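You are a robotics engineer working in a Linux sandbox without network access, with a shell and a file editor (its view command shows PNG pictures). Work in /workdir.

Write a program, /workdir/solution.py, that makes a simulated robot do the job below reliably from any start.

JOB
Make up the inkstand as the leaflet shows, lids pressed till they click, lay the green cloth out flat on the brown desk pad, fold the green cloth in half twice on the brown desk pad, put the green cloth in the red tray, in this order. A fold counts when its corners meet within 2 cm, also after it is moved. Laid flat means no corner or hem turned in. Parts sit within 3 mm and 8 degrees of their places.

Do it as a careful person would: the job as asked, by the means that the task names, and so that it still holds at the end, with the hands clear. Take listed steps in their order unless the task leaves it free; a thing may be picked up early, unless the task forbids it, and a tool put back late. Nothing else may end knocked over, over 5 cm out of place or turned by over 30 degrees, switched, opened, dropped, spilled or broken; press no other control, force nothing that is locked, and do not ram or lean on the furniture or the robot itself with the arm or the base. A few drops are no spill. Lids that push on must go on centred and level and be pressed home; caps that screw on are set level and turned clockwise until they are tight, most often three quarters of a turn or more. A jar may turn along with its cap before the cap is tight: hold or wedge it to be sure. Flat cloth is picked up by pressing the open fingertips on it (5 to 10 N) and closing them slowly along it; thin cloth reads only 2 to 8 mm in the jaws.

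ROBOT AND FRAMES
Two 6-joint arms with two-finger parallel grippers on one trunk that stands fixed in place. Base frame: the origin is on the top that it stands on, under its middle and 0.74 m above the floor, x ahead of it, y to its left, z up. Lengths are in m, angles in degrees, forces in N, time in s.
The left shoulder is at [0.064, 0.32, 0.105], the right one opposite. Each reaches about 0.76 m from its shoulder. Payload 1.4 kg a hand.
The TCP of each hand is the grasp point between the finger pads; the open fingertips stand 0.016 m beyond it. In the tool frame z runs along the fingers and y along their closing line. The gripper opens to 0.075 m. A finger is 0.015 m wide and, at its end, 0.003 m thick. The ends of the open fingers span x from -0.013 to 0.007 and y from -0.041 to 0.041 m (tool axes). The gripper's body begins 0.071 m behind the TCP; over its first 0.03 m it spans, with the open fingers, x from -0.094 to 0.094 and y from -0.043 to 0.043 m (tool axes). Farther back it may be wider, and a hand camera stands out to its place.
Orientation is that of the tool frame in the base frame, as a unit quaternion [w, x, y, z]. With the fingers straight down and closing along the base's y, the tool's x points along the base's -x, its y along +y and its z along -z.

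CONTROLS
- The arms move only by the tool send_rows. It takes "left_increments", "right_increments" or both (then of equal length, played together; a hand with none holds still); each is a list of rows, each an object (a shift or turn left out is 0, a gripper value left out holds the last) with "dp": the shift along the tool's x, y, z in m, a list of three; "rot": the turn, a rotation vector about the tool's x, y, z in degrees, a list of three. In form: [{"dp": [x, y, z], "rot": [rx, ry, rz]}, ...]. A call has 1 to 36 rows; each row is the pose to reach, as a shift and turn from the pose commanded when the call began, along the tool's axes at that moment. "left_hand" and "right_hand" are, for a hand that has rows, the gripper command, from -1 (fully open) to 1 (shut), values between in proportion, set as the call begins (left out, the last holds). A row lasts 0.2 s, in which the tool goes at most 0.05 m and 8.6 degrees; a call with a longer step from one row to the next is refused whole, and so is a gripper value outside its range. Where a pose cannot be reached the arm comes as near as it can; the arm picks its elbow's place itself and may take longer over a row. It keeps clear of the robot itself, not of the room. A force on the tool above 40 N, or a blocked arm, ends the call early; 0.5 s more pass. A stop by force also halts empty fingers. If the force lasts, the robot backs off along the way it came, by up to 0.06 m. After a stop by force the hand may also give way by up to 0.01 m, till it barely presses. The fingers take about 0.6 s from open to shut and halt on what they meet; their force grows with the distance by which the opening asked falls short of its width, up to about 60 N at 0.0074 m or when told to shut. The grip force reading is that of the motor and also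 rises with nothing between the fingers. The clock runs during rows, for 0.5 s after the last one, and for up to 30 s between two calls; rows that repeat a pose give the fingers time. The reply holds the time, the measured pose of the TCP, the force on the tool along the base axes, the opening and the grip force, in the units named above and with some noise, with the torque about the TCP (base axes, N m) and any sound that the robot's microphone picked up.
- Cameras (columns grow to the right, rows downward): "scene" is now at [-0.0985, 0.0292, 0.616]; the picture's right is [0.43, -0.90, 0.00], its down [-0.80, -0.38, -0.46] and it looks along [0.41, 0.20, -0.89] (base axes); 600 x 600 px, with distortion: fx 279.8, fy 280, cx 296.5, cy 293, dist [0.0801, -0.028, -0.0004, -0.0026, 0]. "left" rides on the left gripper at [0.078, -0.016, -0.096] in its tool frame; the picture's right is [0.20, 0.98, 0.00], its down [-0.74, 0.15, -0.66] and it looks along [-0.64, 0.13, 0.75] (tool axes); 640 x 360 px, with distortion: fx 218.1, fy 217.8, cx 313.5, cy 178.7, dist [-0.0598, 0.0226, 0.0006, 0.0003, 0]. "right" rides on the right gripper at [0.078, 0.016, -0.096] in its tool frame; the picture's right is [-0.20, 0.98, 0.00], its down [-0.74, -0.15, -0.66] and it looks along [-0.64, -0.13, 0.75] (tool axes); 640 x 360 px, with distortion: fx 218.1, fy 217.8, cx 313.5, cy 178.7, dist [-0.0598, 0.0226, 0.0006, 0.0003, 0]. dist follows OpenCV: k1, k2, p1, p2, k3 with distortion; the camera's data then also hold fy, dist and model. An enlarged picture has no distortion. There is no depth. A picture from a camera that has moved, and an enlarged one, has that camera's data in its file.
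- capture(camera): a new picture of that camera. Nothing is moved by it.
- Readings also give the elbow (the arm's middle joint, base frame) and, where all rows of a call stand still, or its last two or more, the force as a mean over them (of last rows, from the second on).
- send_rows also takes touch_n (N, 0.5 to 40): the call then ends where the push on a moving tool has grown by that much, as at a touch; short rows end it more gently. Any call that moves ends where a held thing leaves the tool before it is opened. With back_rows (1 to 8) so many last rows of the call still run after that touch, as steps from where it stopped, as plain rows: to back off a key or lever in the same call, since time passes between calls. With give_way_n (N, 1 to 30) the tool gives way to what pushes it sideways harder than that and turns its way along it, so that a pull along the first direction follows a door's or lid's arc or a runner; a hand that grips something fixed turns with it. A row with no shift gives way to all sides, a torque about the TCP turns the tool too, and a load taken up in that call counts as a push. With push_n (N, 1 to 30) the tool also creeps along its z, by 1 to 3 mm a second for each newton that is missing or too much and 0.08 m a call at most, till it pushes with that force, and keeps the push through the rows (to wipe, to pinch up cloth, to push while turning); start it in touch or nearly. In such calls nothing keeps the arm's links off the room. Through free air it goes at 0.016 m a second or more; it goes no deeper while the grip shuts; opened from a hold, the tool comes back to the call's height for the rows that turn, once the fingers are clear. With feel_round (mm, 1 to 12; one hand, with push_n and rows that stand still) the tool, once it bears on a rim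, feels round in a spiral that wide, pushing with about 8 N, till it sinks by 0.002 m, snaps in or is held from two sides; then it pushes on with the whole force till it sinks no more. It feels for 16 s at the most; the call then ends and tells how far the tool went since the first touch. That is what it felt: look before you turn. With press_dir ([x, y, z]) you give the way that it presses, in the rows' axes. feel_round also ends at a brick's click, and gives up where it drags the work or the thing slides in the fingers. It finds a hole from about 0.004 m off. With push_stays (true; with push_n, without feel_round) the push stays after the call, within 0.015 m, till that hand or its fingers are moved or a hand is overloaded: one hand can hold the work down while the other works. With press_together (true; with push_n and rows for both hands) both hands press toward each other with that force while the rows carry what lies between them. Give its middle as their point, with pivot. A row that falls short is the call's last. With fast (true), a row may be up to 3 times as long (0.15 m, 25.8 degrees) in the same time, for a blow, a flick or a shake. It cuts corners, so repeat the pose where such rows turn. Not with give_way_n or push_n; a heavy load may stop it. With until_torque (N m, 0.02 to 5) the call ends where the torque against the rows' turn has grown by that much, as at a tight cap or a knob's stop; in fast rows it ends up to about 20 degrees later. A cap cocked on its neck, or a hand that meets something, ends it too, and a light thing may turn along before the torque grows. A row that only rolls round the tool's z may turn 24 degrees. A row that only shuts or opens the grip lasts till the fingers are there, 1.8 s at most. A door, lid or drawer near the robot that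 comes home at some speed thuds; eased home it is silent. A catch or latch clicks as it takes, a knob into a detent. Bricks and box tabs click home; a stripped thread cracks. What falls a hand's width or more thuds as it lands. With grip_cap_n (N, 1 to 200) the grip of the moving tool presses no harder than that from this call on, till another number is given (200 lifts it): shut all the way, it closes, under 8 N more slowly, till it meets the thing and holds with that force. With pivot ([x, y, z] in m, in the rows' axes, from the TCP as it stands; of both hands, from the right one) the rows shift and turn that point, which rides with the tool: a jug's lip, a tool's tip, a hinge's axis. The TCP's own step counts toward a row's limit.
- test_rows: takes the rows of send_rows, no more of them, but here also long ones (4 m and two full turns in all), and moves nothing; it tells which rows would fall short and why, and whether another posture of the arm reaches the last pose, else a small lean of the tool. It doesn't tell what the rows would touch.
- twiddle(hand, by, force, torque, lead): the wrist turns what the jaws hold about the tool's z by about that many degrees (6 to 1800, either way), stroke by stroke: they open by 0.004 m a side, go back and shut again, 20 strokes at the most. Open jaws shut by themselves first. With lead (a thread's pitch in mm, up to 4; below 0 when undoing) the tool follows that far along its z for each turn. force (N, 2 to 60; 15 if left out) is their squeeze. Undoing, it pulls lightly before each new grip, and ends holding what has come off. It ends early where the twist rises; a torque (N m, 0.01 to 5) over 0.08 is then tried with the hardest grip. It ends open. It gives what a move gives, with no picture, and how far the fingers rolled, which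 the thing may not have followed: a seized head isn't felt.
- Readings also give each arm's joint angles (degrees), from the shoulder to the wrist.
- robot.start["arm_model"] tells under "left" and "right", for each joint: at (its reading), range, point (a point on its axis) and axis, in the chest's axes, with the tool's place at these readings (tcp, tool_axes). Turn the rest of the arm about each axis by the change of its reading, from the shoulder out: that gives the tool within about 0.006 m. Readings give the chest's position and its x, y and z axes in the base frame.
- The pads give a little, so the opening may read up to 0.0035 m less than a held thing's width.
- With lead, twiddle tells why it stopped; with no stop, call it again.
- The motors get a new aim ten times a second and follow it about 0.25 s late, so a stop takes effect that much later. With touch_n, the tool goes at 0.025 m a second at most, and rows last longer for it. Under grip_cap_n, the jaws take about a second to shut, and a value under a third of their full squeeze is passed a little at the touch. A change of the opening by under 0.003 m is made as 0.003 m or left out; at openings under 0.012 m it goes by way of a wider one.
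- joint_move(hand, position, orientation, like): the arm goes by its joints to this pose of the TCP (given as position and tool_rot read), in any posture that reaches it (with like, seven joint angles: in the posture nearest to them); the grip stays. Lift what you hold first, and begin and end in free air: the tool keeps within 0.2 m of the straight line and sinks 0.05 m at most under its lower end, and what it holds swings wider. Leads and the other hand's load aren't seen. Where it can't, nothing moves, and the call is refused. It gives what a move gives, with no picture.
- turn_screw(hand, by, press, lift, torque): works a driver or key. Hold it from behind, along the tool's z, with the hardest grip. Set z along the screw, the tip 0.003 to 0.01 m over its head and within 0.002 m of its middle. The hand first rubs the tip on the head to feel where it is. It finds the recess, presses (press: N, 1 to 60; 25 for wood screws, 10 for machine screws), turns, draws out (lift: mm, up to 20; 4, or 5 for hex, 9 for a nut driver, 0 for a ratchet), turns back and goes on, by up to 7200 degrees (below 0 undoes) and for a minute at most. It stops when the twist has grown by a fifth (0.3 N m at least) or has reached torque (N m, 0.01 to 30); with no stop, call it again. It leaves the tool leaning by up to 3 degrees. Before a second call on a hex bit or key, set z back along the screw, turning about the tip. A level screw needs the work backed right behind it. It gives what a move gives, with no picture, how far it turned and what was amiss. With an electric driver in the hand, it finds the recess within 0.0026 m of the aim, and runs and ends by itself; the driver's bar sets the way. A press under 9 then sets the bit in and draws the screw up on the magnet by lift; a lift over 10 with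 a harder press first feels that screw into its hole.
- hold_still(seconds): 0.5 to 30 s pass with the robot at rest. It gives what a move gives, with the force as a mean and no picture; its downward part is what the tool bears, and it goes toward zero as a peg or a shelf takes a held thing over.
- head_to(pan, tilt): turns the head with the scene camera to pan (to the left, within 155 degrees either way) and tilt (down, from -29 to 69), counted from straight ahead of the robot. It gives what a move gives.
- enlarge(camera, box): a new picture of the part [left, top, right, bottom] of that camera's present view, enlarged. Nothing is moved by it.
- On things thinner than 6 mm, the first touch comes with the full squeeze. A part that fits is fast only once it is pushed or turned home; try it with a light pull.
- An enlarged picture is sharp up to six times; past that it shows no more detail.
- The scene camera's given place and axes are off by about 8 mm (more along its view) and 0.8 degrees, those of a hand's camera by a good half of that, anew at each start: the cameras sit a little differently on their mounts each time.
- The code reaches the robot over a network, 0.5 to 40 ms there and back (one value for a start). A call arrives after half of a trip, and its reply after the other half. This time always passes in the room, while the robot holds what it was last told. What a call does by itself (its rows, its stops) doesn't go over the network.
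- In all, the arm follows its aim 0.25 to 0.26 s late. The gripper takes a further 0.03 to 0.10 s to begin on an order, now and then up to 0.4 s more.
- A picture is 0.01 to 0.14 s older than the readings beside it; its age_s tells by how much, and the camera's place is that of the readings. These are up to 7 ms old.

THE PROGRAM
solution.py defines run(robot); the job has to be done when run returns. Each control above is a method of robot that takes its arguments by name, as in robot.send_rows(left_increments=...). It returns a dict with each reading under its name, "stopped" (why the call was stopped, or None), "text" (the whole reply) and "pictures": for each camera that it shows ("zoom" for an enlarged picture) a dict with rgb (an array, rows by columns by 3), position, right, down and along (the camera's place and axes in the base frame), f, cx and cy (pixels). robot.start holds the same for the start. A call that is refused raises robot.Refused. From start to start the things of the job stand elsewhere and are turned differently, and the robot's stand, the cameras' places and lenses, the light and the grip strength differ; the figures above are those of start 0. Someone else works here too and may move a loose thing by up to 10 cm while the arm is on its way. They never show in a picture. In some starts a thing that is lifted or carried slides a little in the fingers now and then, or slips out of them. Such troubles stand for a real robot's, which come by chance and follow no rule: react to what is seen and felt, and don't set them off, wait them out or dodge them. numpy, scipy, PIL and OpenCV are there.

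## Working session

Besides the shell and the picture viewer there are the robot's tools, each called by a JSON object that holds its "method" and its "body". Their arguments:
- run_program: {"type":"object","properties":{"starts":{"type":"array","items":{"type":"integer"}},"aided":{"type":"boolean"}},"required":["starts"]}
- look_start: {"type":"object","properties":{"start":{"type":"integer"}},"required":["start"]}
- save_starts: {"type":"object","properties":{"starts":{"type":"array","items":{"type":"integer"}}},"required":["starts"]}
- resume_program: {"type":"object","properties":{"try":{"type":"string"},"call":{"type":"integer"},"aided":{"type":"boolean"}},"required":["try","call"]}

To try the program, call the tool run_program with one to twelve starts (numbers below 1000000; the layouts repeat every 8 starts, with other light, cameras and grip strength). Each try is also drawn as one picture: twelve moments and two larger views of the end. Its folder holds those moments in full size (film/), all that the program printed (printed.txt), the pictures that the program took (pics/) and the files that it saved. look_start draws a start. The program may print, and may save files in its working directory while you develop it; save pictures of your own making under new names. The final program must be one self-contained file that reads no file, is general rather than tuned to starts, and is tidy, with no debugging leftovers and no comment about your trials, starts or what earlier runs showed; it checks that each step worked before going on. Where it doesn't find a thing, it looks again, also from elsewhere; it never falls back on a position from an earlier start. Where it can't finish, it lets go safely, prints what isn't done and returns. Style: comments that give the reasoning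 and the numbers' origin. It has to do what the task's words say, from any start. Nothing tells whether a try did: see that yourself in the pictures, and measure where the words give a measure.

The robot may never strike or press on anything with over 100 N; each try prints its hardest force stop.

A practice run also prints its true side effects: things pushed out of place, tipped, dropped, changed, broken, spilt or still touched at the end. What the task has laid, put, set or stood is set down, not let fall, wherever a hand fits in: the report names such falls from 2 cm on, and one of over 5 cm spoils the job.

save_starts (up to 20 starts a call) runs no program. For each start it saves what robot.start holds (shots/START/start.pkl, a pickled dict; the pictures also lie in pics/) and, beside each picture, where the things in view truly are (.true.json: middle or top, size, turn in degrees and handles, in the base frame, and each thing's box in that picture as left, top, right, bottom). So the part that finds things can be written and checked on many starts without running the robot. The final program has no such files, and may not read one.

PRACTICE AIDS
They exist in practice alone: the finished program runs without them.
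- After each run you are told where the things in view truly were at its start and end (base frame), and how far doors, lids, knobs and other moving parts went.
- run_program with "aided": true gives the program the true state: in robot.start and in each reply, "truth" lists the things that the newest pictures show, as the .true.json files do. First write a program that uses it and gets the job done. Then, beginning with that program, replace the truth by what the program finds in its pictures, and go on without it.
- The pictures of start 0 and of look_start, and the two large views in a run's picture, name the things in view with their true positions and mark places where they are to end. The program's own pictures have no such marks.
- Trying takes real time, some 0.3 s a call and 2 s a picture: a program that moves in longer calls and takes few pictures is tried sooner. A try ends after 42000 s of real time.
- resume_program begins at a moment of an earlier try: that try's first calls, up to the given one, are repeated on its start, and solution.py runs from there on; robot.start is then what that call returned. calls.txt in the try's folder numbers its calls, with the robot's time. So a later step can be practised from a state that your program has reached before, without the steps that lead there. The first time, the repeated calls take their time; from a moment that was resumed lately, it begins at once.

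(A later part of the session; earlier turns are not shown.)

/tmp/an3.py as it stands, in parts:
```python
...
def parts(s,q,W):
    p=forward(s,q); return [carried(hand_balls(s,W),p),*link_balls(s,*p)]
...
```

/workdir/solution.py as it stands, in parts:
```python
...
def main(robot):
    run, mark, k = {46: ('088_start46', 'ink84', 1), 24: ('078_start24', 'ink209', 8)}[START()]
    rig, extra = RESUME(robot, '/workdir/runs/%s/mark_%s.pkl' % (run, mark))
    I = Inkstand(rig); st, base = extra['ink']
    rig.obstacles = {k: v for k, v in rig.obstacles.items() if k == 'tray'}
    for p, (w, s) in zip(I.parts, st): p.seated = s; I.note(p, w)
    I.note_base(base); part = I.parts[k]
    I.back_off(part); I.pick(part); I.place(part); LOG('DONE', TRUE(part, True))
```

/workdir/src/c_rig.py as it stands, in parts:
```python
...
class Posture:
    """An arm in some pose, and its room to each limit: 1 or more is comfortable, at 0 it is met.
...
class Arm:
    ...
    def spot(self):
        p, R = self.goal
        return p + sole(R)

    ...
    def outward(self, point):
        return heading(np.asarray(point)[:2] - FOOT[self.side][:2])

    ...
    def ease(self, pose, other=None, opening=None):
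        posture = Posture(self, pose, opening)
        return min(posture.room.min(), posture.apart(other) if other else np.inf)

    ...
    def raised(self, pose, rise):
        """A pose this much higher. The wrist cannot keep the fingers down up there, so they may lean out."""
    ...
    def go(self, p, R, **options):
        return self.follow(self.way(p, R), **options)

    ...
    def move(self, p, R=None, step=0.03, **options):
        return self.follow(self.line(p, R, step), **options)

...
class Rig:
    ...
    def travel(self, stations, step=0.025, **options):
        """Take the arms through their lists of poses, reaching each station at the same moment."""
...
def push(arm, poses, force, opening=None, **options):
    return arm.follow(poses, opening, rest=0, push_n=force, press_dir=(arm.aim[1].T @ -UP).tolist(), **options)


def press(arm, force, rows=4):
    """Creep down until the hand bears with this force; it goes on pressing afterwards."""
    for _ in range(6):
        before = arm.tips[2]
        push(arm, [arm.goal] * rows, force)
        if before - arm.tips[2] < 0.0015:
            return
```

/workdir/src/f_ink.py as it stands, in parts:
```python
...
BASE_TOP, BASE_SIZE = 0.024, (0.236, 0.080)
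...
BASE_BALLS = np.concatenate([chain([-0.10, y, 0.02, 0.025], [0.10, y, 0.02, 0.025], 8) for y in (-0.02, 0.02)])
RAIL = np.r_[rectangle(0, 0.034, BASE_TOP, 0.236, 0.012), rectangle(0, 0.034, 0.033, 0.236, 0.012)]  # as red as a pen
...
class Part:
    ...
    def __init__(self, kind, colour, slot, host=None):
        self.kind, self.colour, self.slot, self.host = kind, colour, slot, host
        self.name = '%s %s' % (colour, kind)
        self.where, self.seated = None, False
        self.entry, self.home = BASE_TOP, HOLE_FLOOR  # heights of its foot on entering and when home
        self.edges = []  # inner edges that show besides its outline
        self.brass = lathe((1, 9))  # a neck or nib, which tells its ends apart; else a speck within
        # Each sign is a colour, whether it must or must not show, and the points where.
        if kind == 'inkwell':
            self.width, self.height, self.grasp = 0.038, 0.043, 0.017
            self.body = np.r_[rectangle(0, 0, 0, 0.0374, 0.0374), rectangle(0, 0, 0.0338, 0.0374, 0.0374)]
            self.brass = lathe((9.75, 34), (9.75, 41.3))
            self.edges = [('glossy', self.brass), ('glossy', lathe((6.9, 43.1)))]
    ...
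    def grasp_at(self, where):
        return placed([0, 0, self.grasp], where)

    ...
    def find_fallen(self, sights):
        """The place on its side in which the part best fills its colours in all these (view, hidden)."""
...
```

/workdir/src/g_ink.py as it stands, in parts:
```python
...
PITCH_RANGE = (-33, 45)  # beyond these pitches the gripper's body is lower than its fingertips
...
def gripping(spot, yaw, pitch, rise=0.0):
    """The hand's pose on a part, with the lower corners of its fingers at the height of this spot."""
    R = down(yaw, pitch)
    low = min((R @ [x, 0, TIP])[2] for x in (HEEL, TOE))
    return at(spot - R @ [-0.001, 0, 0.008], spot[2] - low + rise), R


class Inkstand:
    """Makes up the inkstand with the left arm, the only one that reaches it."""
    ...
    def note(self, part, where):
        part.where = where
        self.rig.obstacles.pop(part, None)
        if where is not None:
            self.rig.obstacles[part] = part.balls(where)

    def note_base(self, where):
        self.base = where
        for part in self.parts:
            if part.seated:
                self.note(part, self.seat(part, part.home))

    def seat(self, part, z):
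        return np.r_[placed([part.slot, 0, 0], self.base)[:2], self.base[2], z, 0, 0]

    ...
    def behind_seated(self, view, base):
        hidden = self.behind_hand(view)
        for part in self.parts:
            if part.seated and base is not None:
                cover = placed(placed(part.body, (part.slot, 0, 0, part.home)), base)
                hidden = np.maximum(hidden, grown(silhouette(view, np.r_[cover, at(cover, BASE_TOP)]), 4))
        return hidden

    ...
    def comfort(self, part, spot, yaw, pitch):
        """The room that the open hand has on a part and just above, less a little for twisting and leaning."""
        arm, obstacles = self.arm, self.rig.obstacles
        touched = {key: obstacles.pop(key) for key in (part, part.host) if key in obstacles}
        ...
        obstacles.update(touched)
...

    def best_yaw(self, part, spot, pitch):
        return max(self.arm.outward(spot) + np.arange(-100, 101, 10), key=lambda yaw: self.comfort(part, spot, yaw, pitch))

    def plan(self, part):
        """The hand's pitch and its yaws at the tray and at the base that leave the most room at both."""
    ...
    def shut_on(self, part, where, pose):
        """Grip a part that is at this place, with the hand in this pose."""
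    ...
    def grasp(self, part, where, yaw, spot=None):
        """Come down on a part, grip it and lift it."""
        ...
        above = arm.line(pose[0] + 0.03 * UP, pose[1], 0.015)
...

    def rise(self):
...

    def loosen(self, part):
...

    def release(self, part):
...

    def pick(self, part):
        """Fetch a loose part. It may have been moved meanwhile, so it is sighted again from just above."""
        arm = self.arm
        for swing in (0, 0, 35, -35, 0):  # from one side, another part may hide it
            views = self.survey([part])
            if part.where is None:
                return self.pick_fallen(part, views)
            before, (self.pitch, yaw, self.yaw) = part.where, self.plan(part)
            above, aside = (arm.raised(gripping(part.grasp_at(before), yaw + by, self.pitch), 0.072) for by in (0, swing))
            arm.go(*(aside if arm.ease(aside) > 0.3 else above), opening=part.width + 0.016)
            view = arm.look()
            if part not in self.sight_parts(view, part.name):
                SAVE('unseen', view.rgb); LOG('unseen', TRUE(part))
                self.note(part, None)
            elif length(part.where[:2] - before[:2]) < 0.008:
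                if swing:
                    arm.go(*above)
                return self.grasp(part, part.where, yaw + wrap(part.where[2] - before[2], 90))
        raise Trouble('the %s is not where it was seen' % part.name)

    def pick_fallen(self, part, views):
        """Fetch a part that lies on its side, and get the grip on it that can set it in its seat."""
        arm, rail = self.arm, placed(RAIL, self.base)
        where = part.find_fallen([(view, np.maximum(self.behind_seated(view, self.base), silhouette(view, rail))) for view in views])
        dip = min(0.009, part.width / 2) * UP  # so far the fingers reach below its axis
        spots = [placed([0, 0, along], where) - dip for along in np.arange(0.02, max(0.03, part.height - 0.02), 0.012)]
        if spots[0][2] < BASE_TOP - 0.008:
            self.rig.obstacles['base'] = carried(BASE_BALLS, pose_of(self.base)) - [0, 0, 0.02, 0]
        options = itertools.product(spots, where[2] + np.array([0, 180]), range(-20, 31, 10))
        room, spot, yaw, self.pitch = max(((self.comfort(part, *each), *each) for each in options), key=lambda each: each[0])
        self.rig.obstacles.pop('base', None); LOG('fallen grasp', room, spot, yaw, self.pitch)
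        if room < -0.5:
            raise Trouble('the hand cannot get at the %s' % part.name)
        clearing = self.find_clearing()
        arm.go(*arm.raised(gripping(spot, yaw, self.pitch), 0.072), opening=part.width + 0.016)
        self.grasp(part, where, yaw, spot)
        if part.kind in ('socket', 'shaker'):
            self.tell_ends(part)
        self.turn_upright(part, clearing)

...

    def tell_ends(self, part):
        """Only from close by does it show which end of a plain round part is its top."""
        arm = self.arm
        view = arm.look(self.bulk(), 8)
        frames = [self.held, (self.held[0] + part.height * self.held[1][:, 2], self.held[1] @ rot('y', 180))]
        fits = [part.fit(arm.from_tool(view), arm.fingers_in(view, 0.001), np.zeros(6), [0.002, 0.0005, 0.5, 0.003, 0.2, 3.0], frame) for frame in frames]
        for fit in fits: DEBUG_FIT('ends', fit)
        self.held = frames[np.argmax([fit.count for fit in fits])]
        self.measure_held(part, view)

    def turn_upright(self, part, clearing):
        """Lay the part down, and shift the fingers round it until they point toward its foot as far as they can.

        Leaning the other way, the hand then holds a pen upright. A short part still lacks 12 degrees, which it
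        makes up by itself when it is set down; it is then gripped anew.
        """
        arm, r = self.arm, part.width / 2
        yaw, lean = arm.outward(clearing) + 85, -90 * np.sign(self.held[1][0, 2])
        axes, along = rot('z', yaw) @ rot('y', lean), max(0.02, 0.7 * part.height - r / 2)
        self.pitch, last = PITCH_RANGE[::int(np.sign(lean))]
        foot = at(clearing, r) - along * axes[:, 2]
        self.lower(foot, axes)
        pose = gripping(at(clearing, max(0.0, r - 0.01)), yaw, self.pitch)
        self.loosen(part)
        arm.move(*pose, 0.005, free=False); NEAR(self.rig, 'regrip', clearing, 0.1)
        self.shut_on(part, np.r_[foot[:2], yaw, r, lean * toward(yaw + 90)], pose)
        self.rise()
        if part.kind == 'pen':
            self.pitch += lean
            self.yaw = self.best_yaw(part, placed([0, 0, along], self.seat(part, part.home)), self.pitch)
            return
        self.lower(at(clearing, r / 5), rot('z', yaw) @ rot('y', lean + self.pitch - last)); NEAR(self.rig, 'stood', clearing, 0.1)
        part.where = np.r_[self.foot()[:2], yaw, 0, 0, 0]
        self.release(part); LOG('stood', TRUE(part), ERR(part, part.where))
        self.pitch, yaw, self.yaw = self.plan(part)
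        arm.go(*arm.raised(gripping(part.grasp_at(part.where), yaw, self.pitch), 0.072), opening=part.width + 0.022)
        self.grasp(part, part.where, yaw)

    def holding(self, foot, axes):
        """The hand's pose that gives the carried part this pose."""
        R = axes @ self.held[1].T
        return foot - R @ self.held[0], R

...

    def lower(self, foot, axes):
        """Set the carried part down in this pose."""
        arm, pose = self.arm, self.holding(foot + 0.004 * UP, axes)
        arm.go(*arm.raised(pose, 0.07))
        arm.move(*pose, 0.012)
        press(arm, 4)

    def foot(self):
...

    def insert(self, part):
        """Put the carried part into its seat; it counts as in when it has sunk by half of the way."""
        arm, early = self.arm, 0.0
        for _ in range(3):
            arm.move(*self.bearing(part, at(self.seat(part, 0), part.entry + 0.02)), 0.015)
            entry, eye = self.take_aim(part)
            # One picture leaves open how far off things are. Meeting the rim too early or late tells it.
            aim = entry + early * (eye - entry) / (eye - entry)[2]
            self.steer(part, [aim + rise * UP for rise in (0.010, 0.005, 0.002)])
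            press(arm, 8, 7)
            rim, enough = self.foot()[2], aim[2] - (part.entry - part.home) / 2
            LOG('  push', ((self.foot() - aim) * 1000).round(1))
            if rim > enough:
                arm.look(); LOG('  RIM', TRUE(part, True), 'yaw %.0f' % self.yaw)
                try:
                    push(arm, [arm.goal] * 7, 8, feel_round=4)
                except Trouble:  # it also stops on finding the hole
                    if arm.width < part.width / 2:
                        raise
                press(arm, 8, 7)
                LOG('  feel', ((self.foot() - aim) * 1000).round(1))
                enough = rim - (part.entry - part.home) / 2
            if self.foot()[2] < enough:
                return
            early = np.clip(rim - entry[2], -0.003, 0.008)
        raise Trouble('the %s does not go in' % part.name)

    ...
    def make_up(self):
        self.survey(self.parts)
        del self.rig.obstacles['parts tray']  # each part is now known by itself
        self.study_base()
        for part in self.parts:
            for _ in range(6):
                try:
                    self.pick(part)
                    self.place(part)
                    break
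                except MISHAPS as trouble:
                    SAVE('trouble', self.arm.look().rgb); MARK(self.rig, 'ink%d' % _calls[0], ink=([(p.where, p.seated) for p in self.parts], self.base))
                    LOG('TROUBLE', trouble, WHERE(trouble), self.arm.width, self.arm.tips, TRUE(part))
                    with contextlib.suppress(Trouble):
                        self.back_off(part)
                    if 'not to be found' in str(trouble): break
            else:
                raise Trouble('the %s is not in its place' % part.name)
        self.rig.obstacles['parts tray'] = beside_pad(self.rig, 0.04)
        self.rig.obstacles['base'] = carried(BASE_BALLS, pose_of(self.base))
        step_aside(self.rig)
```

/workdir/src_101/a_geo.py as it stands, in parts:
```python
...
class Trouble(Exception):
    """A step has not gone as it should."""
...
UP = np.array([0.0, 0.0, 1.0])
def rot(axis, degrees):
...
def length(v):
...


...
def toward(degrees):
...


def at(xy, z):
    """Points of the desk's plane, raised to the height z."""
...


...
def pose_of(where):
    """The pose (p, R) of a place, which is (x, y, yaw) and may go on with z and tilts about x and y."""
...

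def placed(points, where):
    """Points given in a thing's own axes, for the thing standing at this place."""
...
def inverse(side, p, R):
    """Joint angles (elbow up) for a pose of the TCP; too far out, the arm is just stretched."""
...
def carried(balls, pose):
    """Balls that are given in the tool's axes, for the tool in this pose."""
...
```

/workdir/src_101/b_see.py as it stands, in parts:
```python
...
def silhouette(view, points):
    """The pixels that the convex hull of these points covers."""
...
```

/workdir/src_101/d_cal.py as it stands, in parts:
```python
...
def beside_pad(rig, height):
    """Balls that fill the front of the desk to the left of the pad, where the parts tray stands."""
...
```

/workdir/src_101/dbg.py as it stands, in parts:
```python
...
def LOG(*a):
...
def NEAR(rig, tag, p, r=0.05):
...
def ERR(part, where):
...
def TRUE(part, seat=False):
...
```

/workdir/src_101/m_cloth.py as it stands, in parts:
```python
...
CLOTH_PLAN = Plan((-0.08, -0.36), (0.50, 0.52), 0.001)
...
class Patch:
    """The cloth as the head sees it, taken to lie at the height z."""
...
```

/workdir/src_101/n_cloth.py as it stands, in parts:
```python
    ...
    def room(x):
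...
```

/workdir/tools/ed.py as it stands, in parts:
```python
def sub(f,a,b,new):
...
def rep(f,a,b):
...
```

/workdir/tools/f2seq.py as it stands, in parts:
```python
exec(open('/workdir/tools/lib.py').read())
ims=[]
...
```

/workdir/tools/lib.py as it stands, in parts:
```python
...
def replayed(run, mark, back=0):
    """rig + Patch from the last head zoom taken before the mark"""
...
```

View /workdir/pics/m.png

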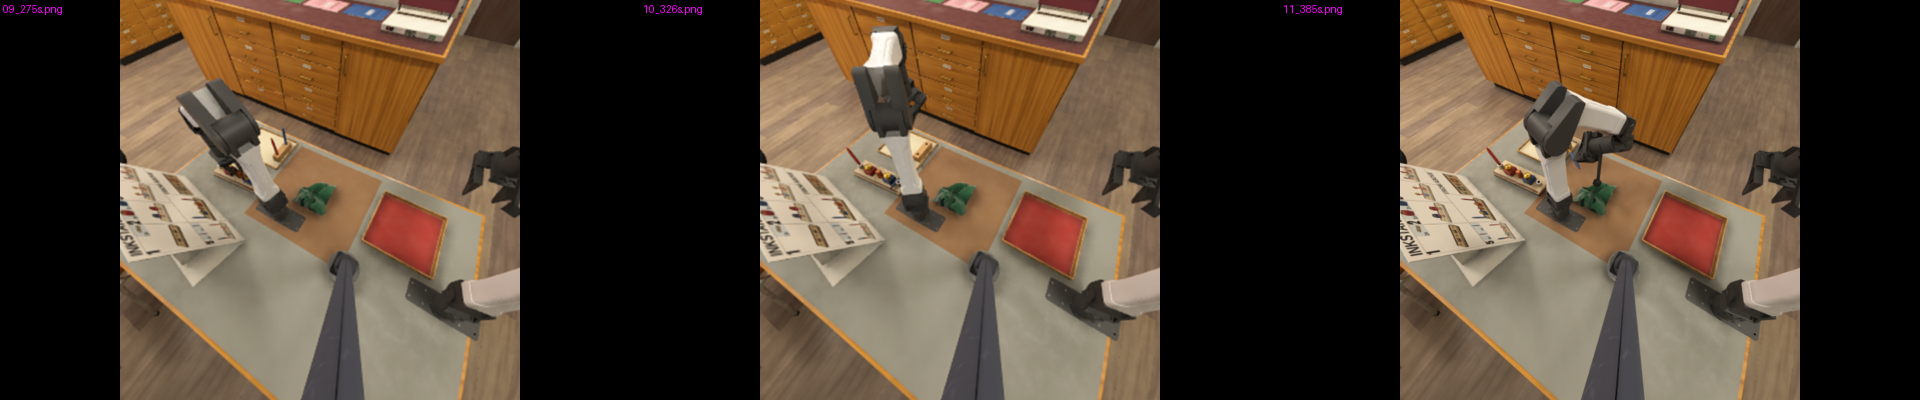

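```bash
cd /workdir && cat > /tmp/t.py <<'E'
exec(open('/workdir/tools/lib.py').read())
rig,d=replayed('078_start24','ink209'); I=Inkstand(rig); st,base=d['extra']['ink']; rig.obstacles={}; arm=rig.left
for base in (base, np.array([0.123,0.567,90,0,0,0]), np.array([0.09,0.55,80,0,0,0])):
  for k in (7,8):
    rig.obstacles={}
    for n,p in enumerate(I.parts): p.seated=n<k
    I.note_base(base); part=I.parts[k]; spot=placed([0,0,0.082],I.seat(part,part.home))
    for pitch in (-57,-45,45,57):
        yaw=max(arm.outward(spot)+np.arange(-180,180,10),key=lambda y:I.comfort(part,spot,y,pitch))
        P=[Posture(arm,gripping(spot,yaw,pitch,r),0.028) for r in (0,0.05,0.07)]
        print(spot[:2].round(2),pitch,'yaw-out %.0f'%(yaw-arm.outward(spot)),[(p.room.min().round(1),p.room.argmin()) for p in P],'raised %.1f'%arm.ease(arm.raised(gripping(spot,yaw,pitch),0.062)),inverse('left',*P[0].pose).round())
E
python3 /tmp/t.py
```

```text
[0.11 0.64] -57 yaw-out -120 [(3.4, 5), (3.1, 3), (2.6, 3)] raised 2.8 [-52.  12. 120.  47. 147. -91.]
[0.11 0.64] -45 yaw-out -120 [(2.8, 5), (2.6, 3), (2.1, 3)] raised 2.3 [-55.   8. 116.  52. 135. -95.]
[0.11 0.64] 45 yaw-out 0 [(4.5, 8), (6.6, 3), (6.0, 3)] raised 6.2 [-81. -16. 129.  21.  90.  -0.]
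[0.11 0.64] 57 yaw-out 0 [(1.8, 8), (5.3, 2), (5.9, 2)] raised 5.7 [-81. -23. 142.   4.  90.  -0.]
[0.12 0.44] -57 yaw-out -130 [(0.3, 7), (-1.4, 3), (-2.0, 3)] raised -3.1 [  3. -11. 147.  81. 137. -43.]
[0.12 0.44] -45 yaw-out -130 [(0.3, 7), (-1.2, 3), (-1.7, 3)] raised -2.2 [ -3. -23. 144.  81. 130. -58.]
[0.12 0.44] 45 yaw-out 30 [(0.3, 7), (1.2, 3), (0.7, 3)] raised 0.9 [-35. -52. 141.  65. 128.  52.]
[0.12 0.44] 57 yaw-out 30 [(-0.2, 7), (-0.1, 3), (-0.5, 3)] raised -3.9 [-16. -52. 145.  73. 146.  74.]
[0.12 0.66] -57 yaw-out -120 [(2.8, 5), (2.8, 5), (2.8, 5)] raised 2.8 [-53.  16. 115.  45. 147. -95.]
[0.12 0.66] -45 yaw-out -120 [(2.4, 5), (2.4, 5), (2.3, 3)] raised 2.4 [-56.  13. 111.  51. 135. -98.]
[0.12 0.66] 45 yaw-out 0 [(4.4, 8), (6.8, 3), (6.2, 3)] raised 6.4 [-80.  -9. 124.  20.  90.  -0.]
[0.12 0.66] 57 yaw-out 0 [(1.7, 8), (5.8, 2), (6.4, 2)] raised 6.2 [-80. -16. 138.   2.  90.  -0.]
[0.12 0.47] -57 yaw-out -140 [(0.0, 7), (-0.3, 3), (-1.0, 3)] raised -5.1 [ -4. -22. 152.  72. 144. -64.]
[0.12 0.47] -45 yaw-out -140 [(-0.1, 7), (-0.1, 3), (-0.6, 3)] raised -3.1 [-12. -32. 148.  72. 134. -79.]
[0.12 0.47] 45 yaw-out 40 [(2.6, 7), (1.4, 3), (0.9, 3)] raised 1.1 [-41. -41. 138.  63. 131.  61.]
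[0.12 0.47] 57 yaw-out 30 [(0.8, 7), (1.6, 7), (1.6, 3)] raised 1.7 [-30. -52. 147.  57. 142.  56.]
[0.11 0.65] -57 yaw-out -120 [(3.2, 5), (3.2, 5), (2.7, 3)] raised 2.9 [-53.  13. 119.  46. 147. -92.]
[0.11 0.65] -45 yaw-out -120 [(2.7, 5), (2.7, 5), (2.1, 3)] raised 2.3 [-56.   9. 115.  52. 135. -96.]
[0.11 0.65] 45 yaw-out 0 [(4.7, 8), (6.6, 3), (6.1, 3)] raised 6.3 [-82. -14. 128.  21.  90.   0.]
[0.11 0.65] 57 yaw-out 0 [(2.1, 8), (5.5, 2), (6.0, 2)] raised 5.8 [-82. -22. 141.   3.  90.   0.]
[0.07 0.45] -57 yaw-out -120 [(0.2, 3), (-1.5, 3), (-2.2, 3)] raised -3.0 [-20.  -3. 142.  83. 134. -38.]
[0.07 0.45] -45 yaw-out -120 [(0.3, 3), (-1.3, 3), (-1.9, 3)] raised -2.4 [-25. -15. 140.  82. 128. -51.]
[0.07 0.45] 45 yaw-out 30 [(0.2, 7), (1.0, 3), (0.6, 3)] raised 0.8 [-53. -52. 141.  66. 129.  53.]
[0.07 0.45] 57 yaw-out 30 [(-0.4, 7), (-0.4, 3), (-0.8, 3)] raised -3.9 [-33. -51. 145.  74. 146.  76.]
```

```bash
cd /workdir && python3 - <<'E'
import sys; sys.path.insert(0,'tools')
from ed import *
G='g_ink.py'
rep('f_ink.py','''        self.where, self.seated = None, False
''','''        self.where, self.stood, self.seated = None, None, False
''')
rep(G,'''    def best_yaw(self, part, spot, pitch):
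        return max(self.arm.outward(spot) + np.arange(-100, 101, 10), key''','''    def best_yaw(self, part, spot, pitch):
        return max(self.arm.outward(spot) + np.arange(-130, 131, 10), key''')
rep(G,'''            if part.where is None:
                return self.pick_fallen(part, views)
''','''            if part.where is None:
                self.stand_up(part, views)
                if self.carried:
                    return
''')
rep(G,'''                    arm.go(*above)
                return self.grasp''','''                    arm.go(*above)
                part.stood = part.where
                return self.grasp''')
sub(G,'''    def pick_fallen(self''','''    def tell_ends''','''    def pick_fallen(self, part, where):
        arm, dip = self.arm, min(0.009, part.width / 2) * UP  # so far the fingers reach below its axis
        spots = [placed([0, 0, along], where) - dip for along in np.arange(0.25 * part.height + 0.008, 0.75 * part.height, 0.012)]
        if spots[0][2] < BASE_TOP - 0.008:
            self.rig.obstacles['base'] = carried(BASE_BALLS, pose_of(self.base)) - [0, 0, 0.02, 0]
        options = itertools.product(spots, where[2] + np.array([0, 180]), range(-20, 31, 10))
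        room, spot, yaw, self.pitch = max(((self.comfort(part, *each), *each) for each in options), key=lambda each: each[0])
        self.rig.obstacles.pop('base', None); LOG('fallen grasp', room, spot, yaw, self.pitch)
        if room < -0.5:
            raise Trouble('the hand cannot get at the %s' % part.name)
        arm.go(*arm.raised(gripping(spot, yaw, self.pitch), 0.072), opening=part.width + 0.016)
        self.grasp(part, where, yaw, spot)
        if part.kind in ('socket', 'shaker'):
            self.tell_ends(part)

    def find_clearing(self):
        """A spot at the front of the pad where the hand can lean far to either side."""
        heap = Patch(self.rig)
        cells = CLOTH_PLAN.xy[heap.depth > 0.02][::150]
        self.rig.obstacles['heap'] = np.c_[at(cells, 0.02), np.full(len(cells), 0.025)]
        spots = placed([[0.165, y, 0] for y in (-0.02, -0.06, 0.02, -0.10)], self.rig.model['pad'])
        return max(spots, key=lambda spot: min(length(heap.middle - spot[:2]), 0.15))

''')
sub(G,'''    def turn_upright(self''','''    def holding(self''','''    def stand_up(self, part, views):
        """Put a fallen part on its foot again.

        It is laid on the pad, where the fingers shift round it until they point toward its foot as far as they
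        can. Leaning the other way, they then stand a pen in the hole that it came from. A short part still
        lacks 12 degrees, which it makes up by itself when it is set down; it is gripped again on the spot.
        """
        arm, r, rail = self.arm, part.width / 2, placed(RAIL, self.base)
        where = part.find_fallen([(view, np.maximum(self.behind_seated(view, self.base), silhouette(view, rail))) for view in views])
        clearing = self.find_clearing()
        self.pick_fallen(part, where)
        yaw, sense = arm.outward(clearing) + 85, -1 if self.held[1][0, 2] > 0 else 1
        axes, (first, last) = rot('z', yaw) @ rot('y', 90 * sense), PITCH_RANGE[::sense]
        foot = at(clearing, r) - max(0.02, 0.7 * part.height - r / 2) * axes[:, 2]
        self.lower(foot, axes)
        self.loosen(part)
        pose = gripping(at(clearing, max(0.0, r - 0.01)), yaw, first)
        arm.move(*pose, 0.005, free=False); NEAR(self.rig, 'regrip', clearing, 0.1)
        self.shut_on(part, np.r_[foot[:2], yaw, r, 90 * sense * toward(yaw + 90)], pose)
        self.rise()
        if part.kind == 'pen' and part.stood is not None:
            self.lower(pose_of(part.stood)[0], rot('z', self.best_yaw(part, placed([0, 0, 0.082], part.stood), first + 90 * sense)))
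            LOG('in hole', self.foot(), part.stood, TRUE(part))
            if self.foot()[2] > 0.02:
                self.feel_for_hole(part, 8)
            self.release(part)
            return self.note(part, part.stood)
        self.lower(at(clearing, r / 5), rot('z', yaw) @ rot('y', 90 * sense + first - last)); NEAR(self.rig, 'stood', clearing, 0.1)
        part.where = np.r_[self.foot()[:2], yaw, 0, 0, 0]
        self.release(part); LOG('stood', TRUE(part), ERR(part, part.where))
        self.pitch, yaw, self.yaw = self.plan(part)
        arm.go(*arm.raised(gripping(part.grasp_at(part.where), yaw, self.pitch), 0.072), opening=part.width + 0.022)
        self.grasp(part, part.where, yaw)

''')
rep(G,'''        arm.move(*pose, 0.012)
        press(arm, 4)
''','''        self.rig.travel({arm: [arm.raised(pose, 0.04), pose]}, 0.008)
        press(arm, 4)
''')
rep(G,'''                try:
                    push(arm, [arm.goal] * 7, 8, feel_round=4)
                except Trouble:  # it also stops on finding the hole
                    if arm.width < part.width / 2:
                        raise
                press(arm, 8, 7)
''','''                self.feel_for_hole(part, 4)
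''')
rep(G,'''    def insert(self, part):''','''    def feel_for_hole(self, part, millimetres):
        arm = self.arm
        try:
            push(arm, [arm.goal] * 7, 8, feel_round=millimetres)
        except Trouble:  # it also stops on finding the hole
            if arm.width < part.width / 2:
                raise
        press(arm, 8, 7)

    def insert(self, part):''')
rep(G,'''                    if 'not to be found' in str(trouble): break
''','')
rep(G,'''        self.rig.obstacles['parts tray'] = beside_pad(self.rig, 0.04)
''','''        self.rig.obstacles.pop('heap', None)
        self.rig.obstacles['parts tray'] = beside_pad(self.rig, 0.04)
''')
rep(G,'''    def lower(self, foot, axes):
        """Set the carried part down in this pose."""
        arm, pose = self.arm, self.holding(foot + 0.004 * UP, axes)
        arm.go(*arm.raised(pose, 0.07))
        self.rig.travel({arm: [arm.raised(pose, 0.04), pose]}, 0.008)
''','''    def lower(self, foot, axes):
        """Set the carried part down in this pose. An upright pen may meet the top of its block."""
        arm, pose = self.arm, self.holding(foot, axes)
        early = 0.035 if self.carried.kind == 'pen' and axes[2, 2] > 0.9 else 0.004
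        arm.go(*arm.raised(pose, 0.07))
        arm.move(pose[0] + early * UP, pose[1], 0.012)
''')
E
tools/b.sh exp_fall.txt
```

```text
(no output)
```

{"method": "resume_program", "body": {"try": "078_start24", "call": 209, "aided": true}}

```text
start 24: the program ran to its end; ended at 409 s after 47 calls; force stops 0; side effects: none; picture: runs/104_start24/film.png
truly, at the start (base frame, m): inkstand base middle [0.11, 0.538, 0.015], turned 94.0 degrees; inkwell middle [0.278, 0.631, 0.027], turned 97.0 degrees; pen socket middle [0.375, 0.525, 0.022], turned 92.0 degrees; desk pen middle [0.355, 0.474, 0.066], turned 92.0 degrees; inkwell middle [0.35, 0.634, 0.027], turned 88.0 degrees; pen socket middle [0.259, 0.522, 0.022], turned 92.0 degrees; desk pen middle [0.282, 0.474, 0.066], turned 91.0 degrees; sand shaker middle [0.317, 0.524, 0.028], turned 92.0 degrees; inkwell lid middle [0.351, 0.574, 0.015], turned 92.0 degrees; inkwell lid middle [0.279, 0.571, 0.015], turned 92.0 degrees; green cloth middle [0.185, 0.217, 0.025], its own corners [[0.276, 0.157, 0.006], [0.256, 0.236, 0.001], [0.128, 0.3, 0.001], [0.152, 0.144, 0.001]], 18% lying open; brown desk pad top [0.2, 0.215, 0.0], turned 90.0 degrees; red tray inside top [0.235, -0.137, 0.005], turned 90.0 degrees; inkstand leaflet middle [-0.139, 0.569, 0.133], turned 78.0 degrees; red tray middle [0.235, -0.137, 0.011], turned 90.0 degrees; inkstand parts tray middle [0.316, 0.558, 0.019], turned 92.0 degrees
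truly, at the end (base frame, m): inkstand base middle [0.11, 0.538, 0.015], turned 94.0 degrees; inkwell middle [0.113, 0.49, 0.034], turned 93.0 degrees; pen socket middle [0.104, 0.637, 0.029], turned 93.0 degrees; desk pen middle [0.34, 0.141, 0.006], turned 156.0 degrees; inkwell middle [0.107, 0.586, 0.034], turned 93.0 degrees; pen socket middle [0.116, 0.44, 0.029], turned 101.0 degrees; desk pen middle [0.105, 0.638, 0.079], turned 136.0 degrees; sand shaker middle [0.111, 0.538, 0.035], turned 98.0 degrees; inkwell lid middle [0.113, 0.49, 0.056], turned 173.0 degrees; inkwell lid middle [0.107, 0.586, 0.056], turned 160.0 degrees; green cloth middle [0.185, 0.217, 0.025], its own corners [[0.276, 0.157, 0.006], [0.256, 0.236, 0.001], [0.128, 0.3, 0.001], [0.152, 0.144, 0.001]], 18% lying open; brown desk pad top [0.2, 0.215, 0.0], turned 90.0 degrees; red tray inside top [0.235, -0.137, 0.005], turned 90.0 degrees; red tray middle [0.235, -0.137, 0.011], turned 90.0 degrees; inkstand parts tray middle [0.317, 0.556, 0.019], turned 92.0 degrees
```

```bash
cd /workdir && python3 tools/c.py 104_start24 0 999 'survey' | tail -14; grep -n "MARK\|TROUBLE" runs/049_start0/log.txt | cut -c1-80| head -5
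```

```text
224    sight blue pen [ 0.168   0.4506 -0.    ] sure 0.22 share 0.58 False err [ 24.  -11.4  34.7] tilt 87
224    sight blue pen [ 0.1361  0.4557 -0.    ] sure 0.19 share 0.20 False err [-5.5  3.3 34.8] tilt 87
224    sight blue pen [0.1103 0.4519 0.    ] sure 0.16 share 0.39 False err [-30.3 -11.2  34.7] tilt 87
226    sight blue pen [0.2434 0.2819 0.    ] sure 0.30 share 0.12 False err [ 111.5 -174.3   34.3] tilt 87
226    sight blue pen [ 0.2534  0.3025 -0.    ] sure 0.19 share 0.15 False err [ 115.  -167.4   33.6] tilt 87
226    sight blue pen [ 0.2266  0.3052 -0.    ] sure 0.16 share 0.11 False err [  92.5 -147.2   34.4] tilt 87
228 fallen blue pen [(1.04, array([ 0.1494,  0.4592,  0.0319, -0.7389,  2.4918])), (1.5, array([  0.1305,   0.4599,   0.0308, 179.9565,   1.8056]))]
230 fallen grasp 1.4251689034676553 [0.1733 0.4599 0.0234] 359.9564695171416 0
233 picked blue pen 0.011 err [ 9.8  4.9 -0.9] tilt 87
242 picked blue pen 0.011 err [ 9.6  7.4 -0. ] tilt 90
253 stood [([0.34, 0.141, 0.006], 90), ([0.105, 0.638, 0.079], 0)] err [30.1 53.2 55. ] tilt 90
253 plan blue pen [  0.99  20.   -18.83  96.87]
256 picked blue pen 0.0 err [30.1 53.2 55. ] tilt 90
256 FAILED Trouble('the fingers have missed the blue pen') [('main', 2699), ('pick', 1459), ('stand_up', 1541), ('grasp', 1436), ('shut_on', 1424)]
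44:[117 181s] TROUBLE stopped in row 4 (left hand): the held thing left the tool
59:[161 250s] TROUBLE stopped in row 6 (left hand): the held thing left the tool
70:[180 279s] TROUBLE the copper shaker is not to be found 0.0745 [0.2468 0.6468
```

```bash
cd /workdir && ls src tools && cat src/exp_fall.txt && cat tools/b.sh && wc -l src/*.py
```

```text
src:
a_geo.py
b_see.py
c_rig.py
d_cal.py
dbg.py
exp.py
exp_cal.txt
exp_cloth.txt
exp_drape.txt
exp_f2.txt
exp_fall.txt
exp_flat.txt
exp_flip.txt
exp_fold2.txt
exp_ink.txt
exp_kink.txt
exp_kink0.txt
exp_knot.txt
exp_loop.txt
exp_probe.txt
exp_release.txt
exp_scoop.txt
exp_sfold.txt
exp_soft.txt
exp_trial.txt
exp_wipe.txt
f_ink.py
g_ink.py
m_cloth.py
n_cloth.py
old_n_cloth.txt
old_x_tmp.txt
p_fold.py

tools:
b.sh
ba.py
base_geo.py
basefits.pkl
c.py
common.py
corner.py
d.sh
ds.py
dsl.py
ed.py
ends.py
endset.py
f2seq.py
flatset.py
fold1.py
fold2.py
folds.py
g.sh
grid.py
growth.py
kin0.py
l.sh
last.sh
layerset.py
lib.py
mont.py
pic.py
pinches.py
pleatset.py
probe0.pkl
probe1.pkl
probe2.pkl
probe3.pkl
probe4.pkl
probe5.pkl
replay.py
rounds.py
rows.py
selffit.py
shape.py
stack.py
sum.sh
t.py
tips.py
truecam.py
def main(robot):
    run, mark, k = {46: ('088_start46', 'ink84', 1), 24: ('078_start24', 'ink209', 8)}[START()]
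    rig, extra = RESUME(robot, '/workdir/runs/%s/mark_%s.pkl' % (run, mark))
    I = Inkstand(rig); st, base = extra['ink']
    rig.obstacles = {k: v for k, v in rig.obstacles.items() if k == 'tray'}
    for p, (w, s) in zip(I.parts, st): p.seated = s; I.note(p, w)
    I.note_base(base); part = I.parts[k]
    I.back_off(part); I.pick(part); I.place(part); LOG('DONE', TRUE(part, True))
#!/bin/bash
cd /workdir/src; cat [a-y]_*.py dbg.py ${1:-exp.py} > ../solution.py; python3 -m py_compile ../solution.py
   251 src/a_geo.py
   286 src/b_see.py
   378 src/c_rig.py
   197 src/d_cal.py
   109 src/dbg.py
     0 src/exp.py
   166 src/f_ink.py
   457 src/g_ink.py
   176 src/m_cloth.py
   283 src/n_cloth.py
   388 src/p_fold.py
  2691 total
```

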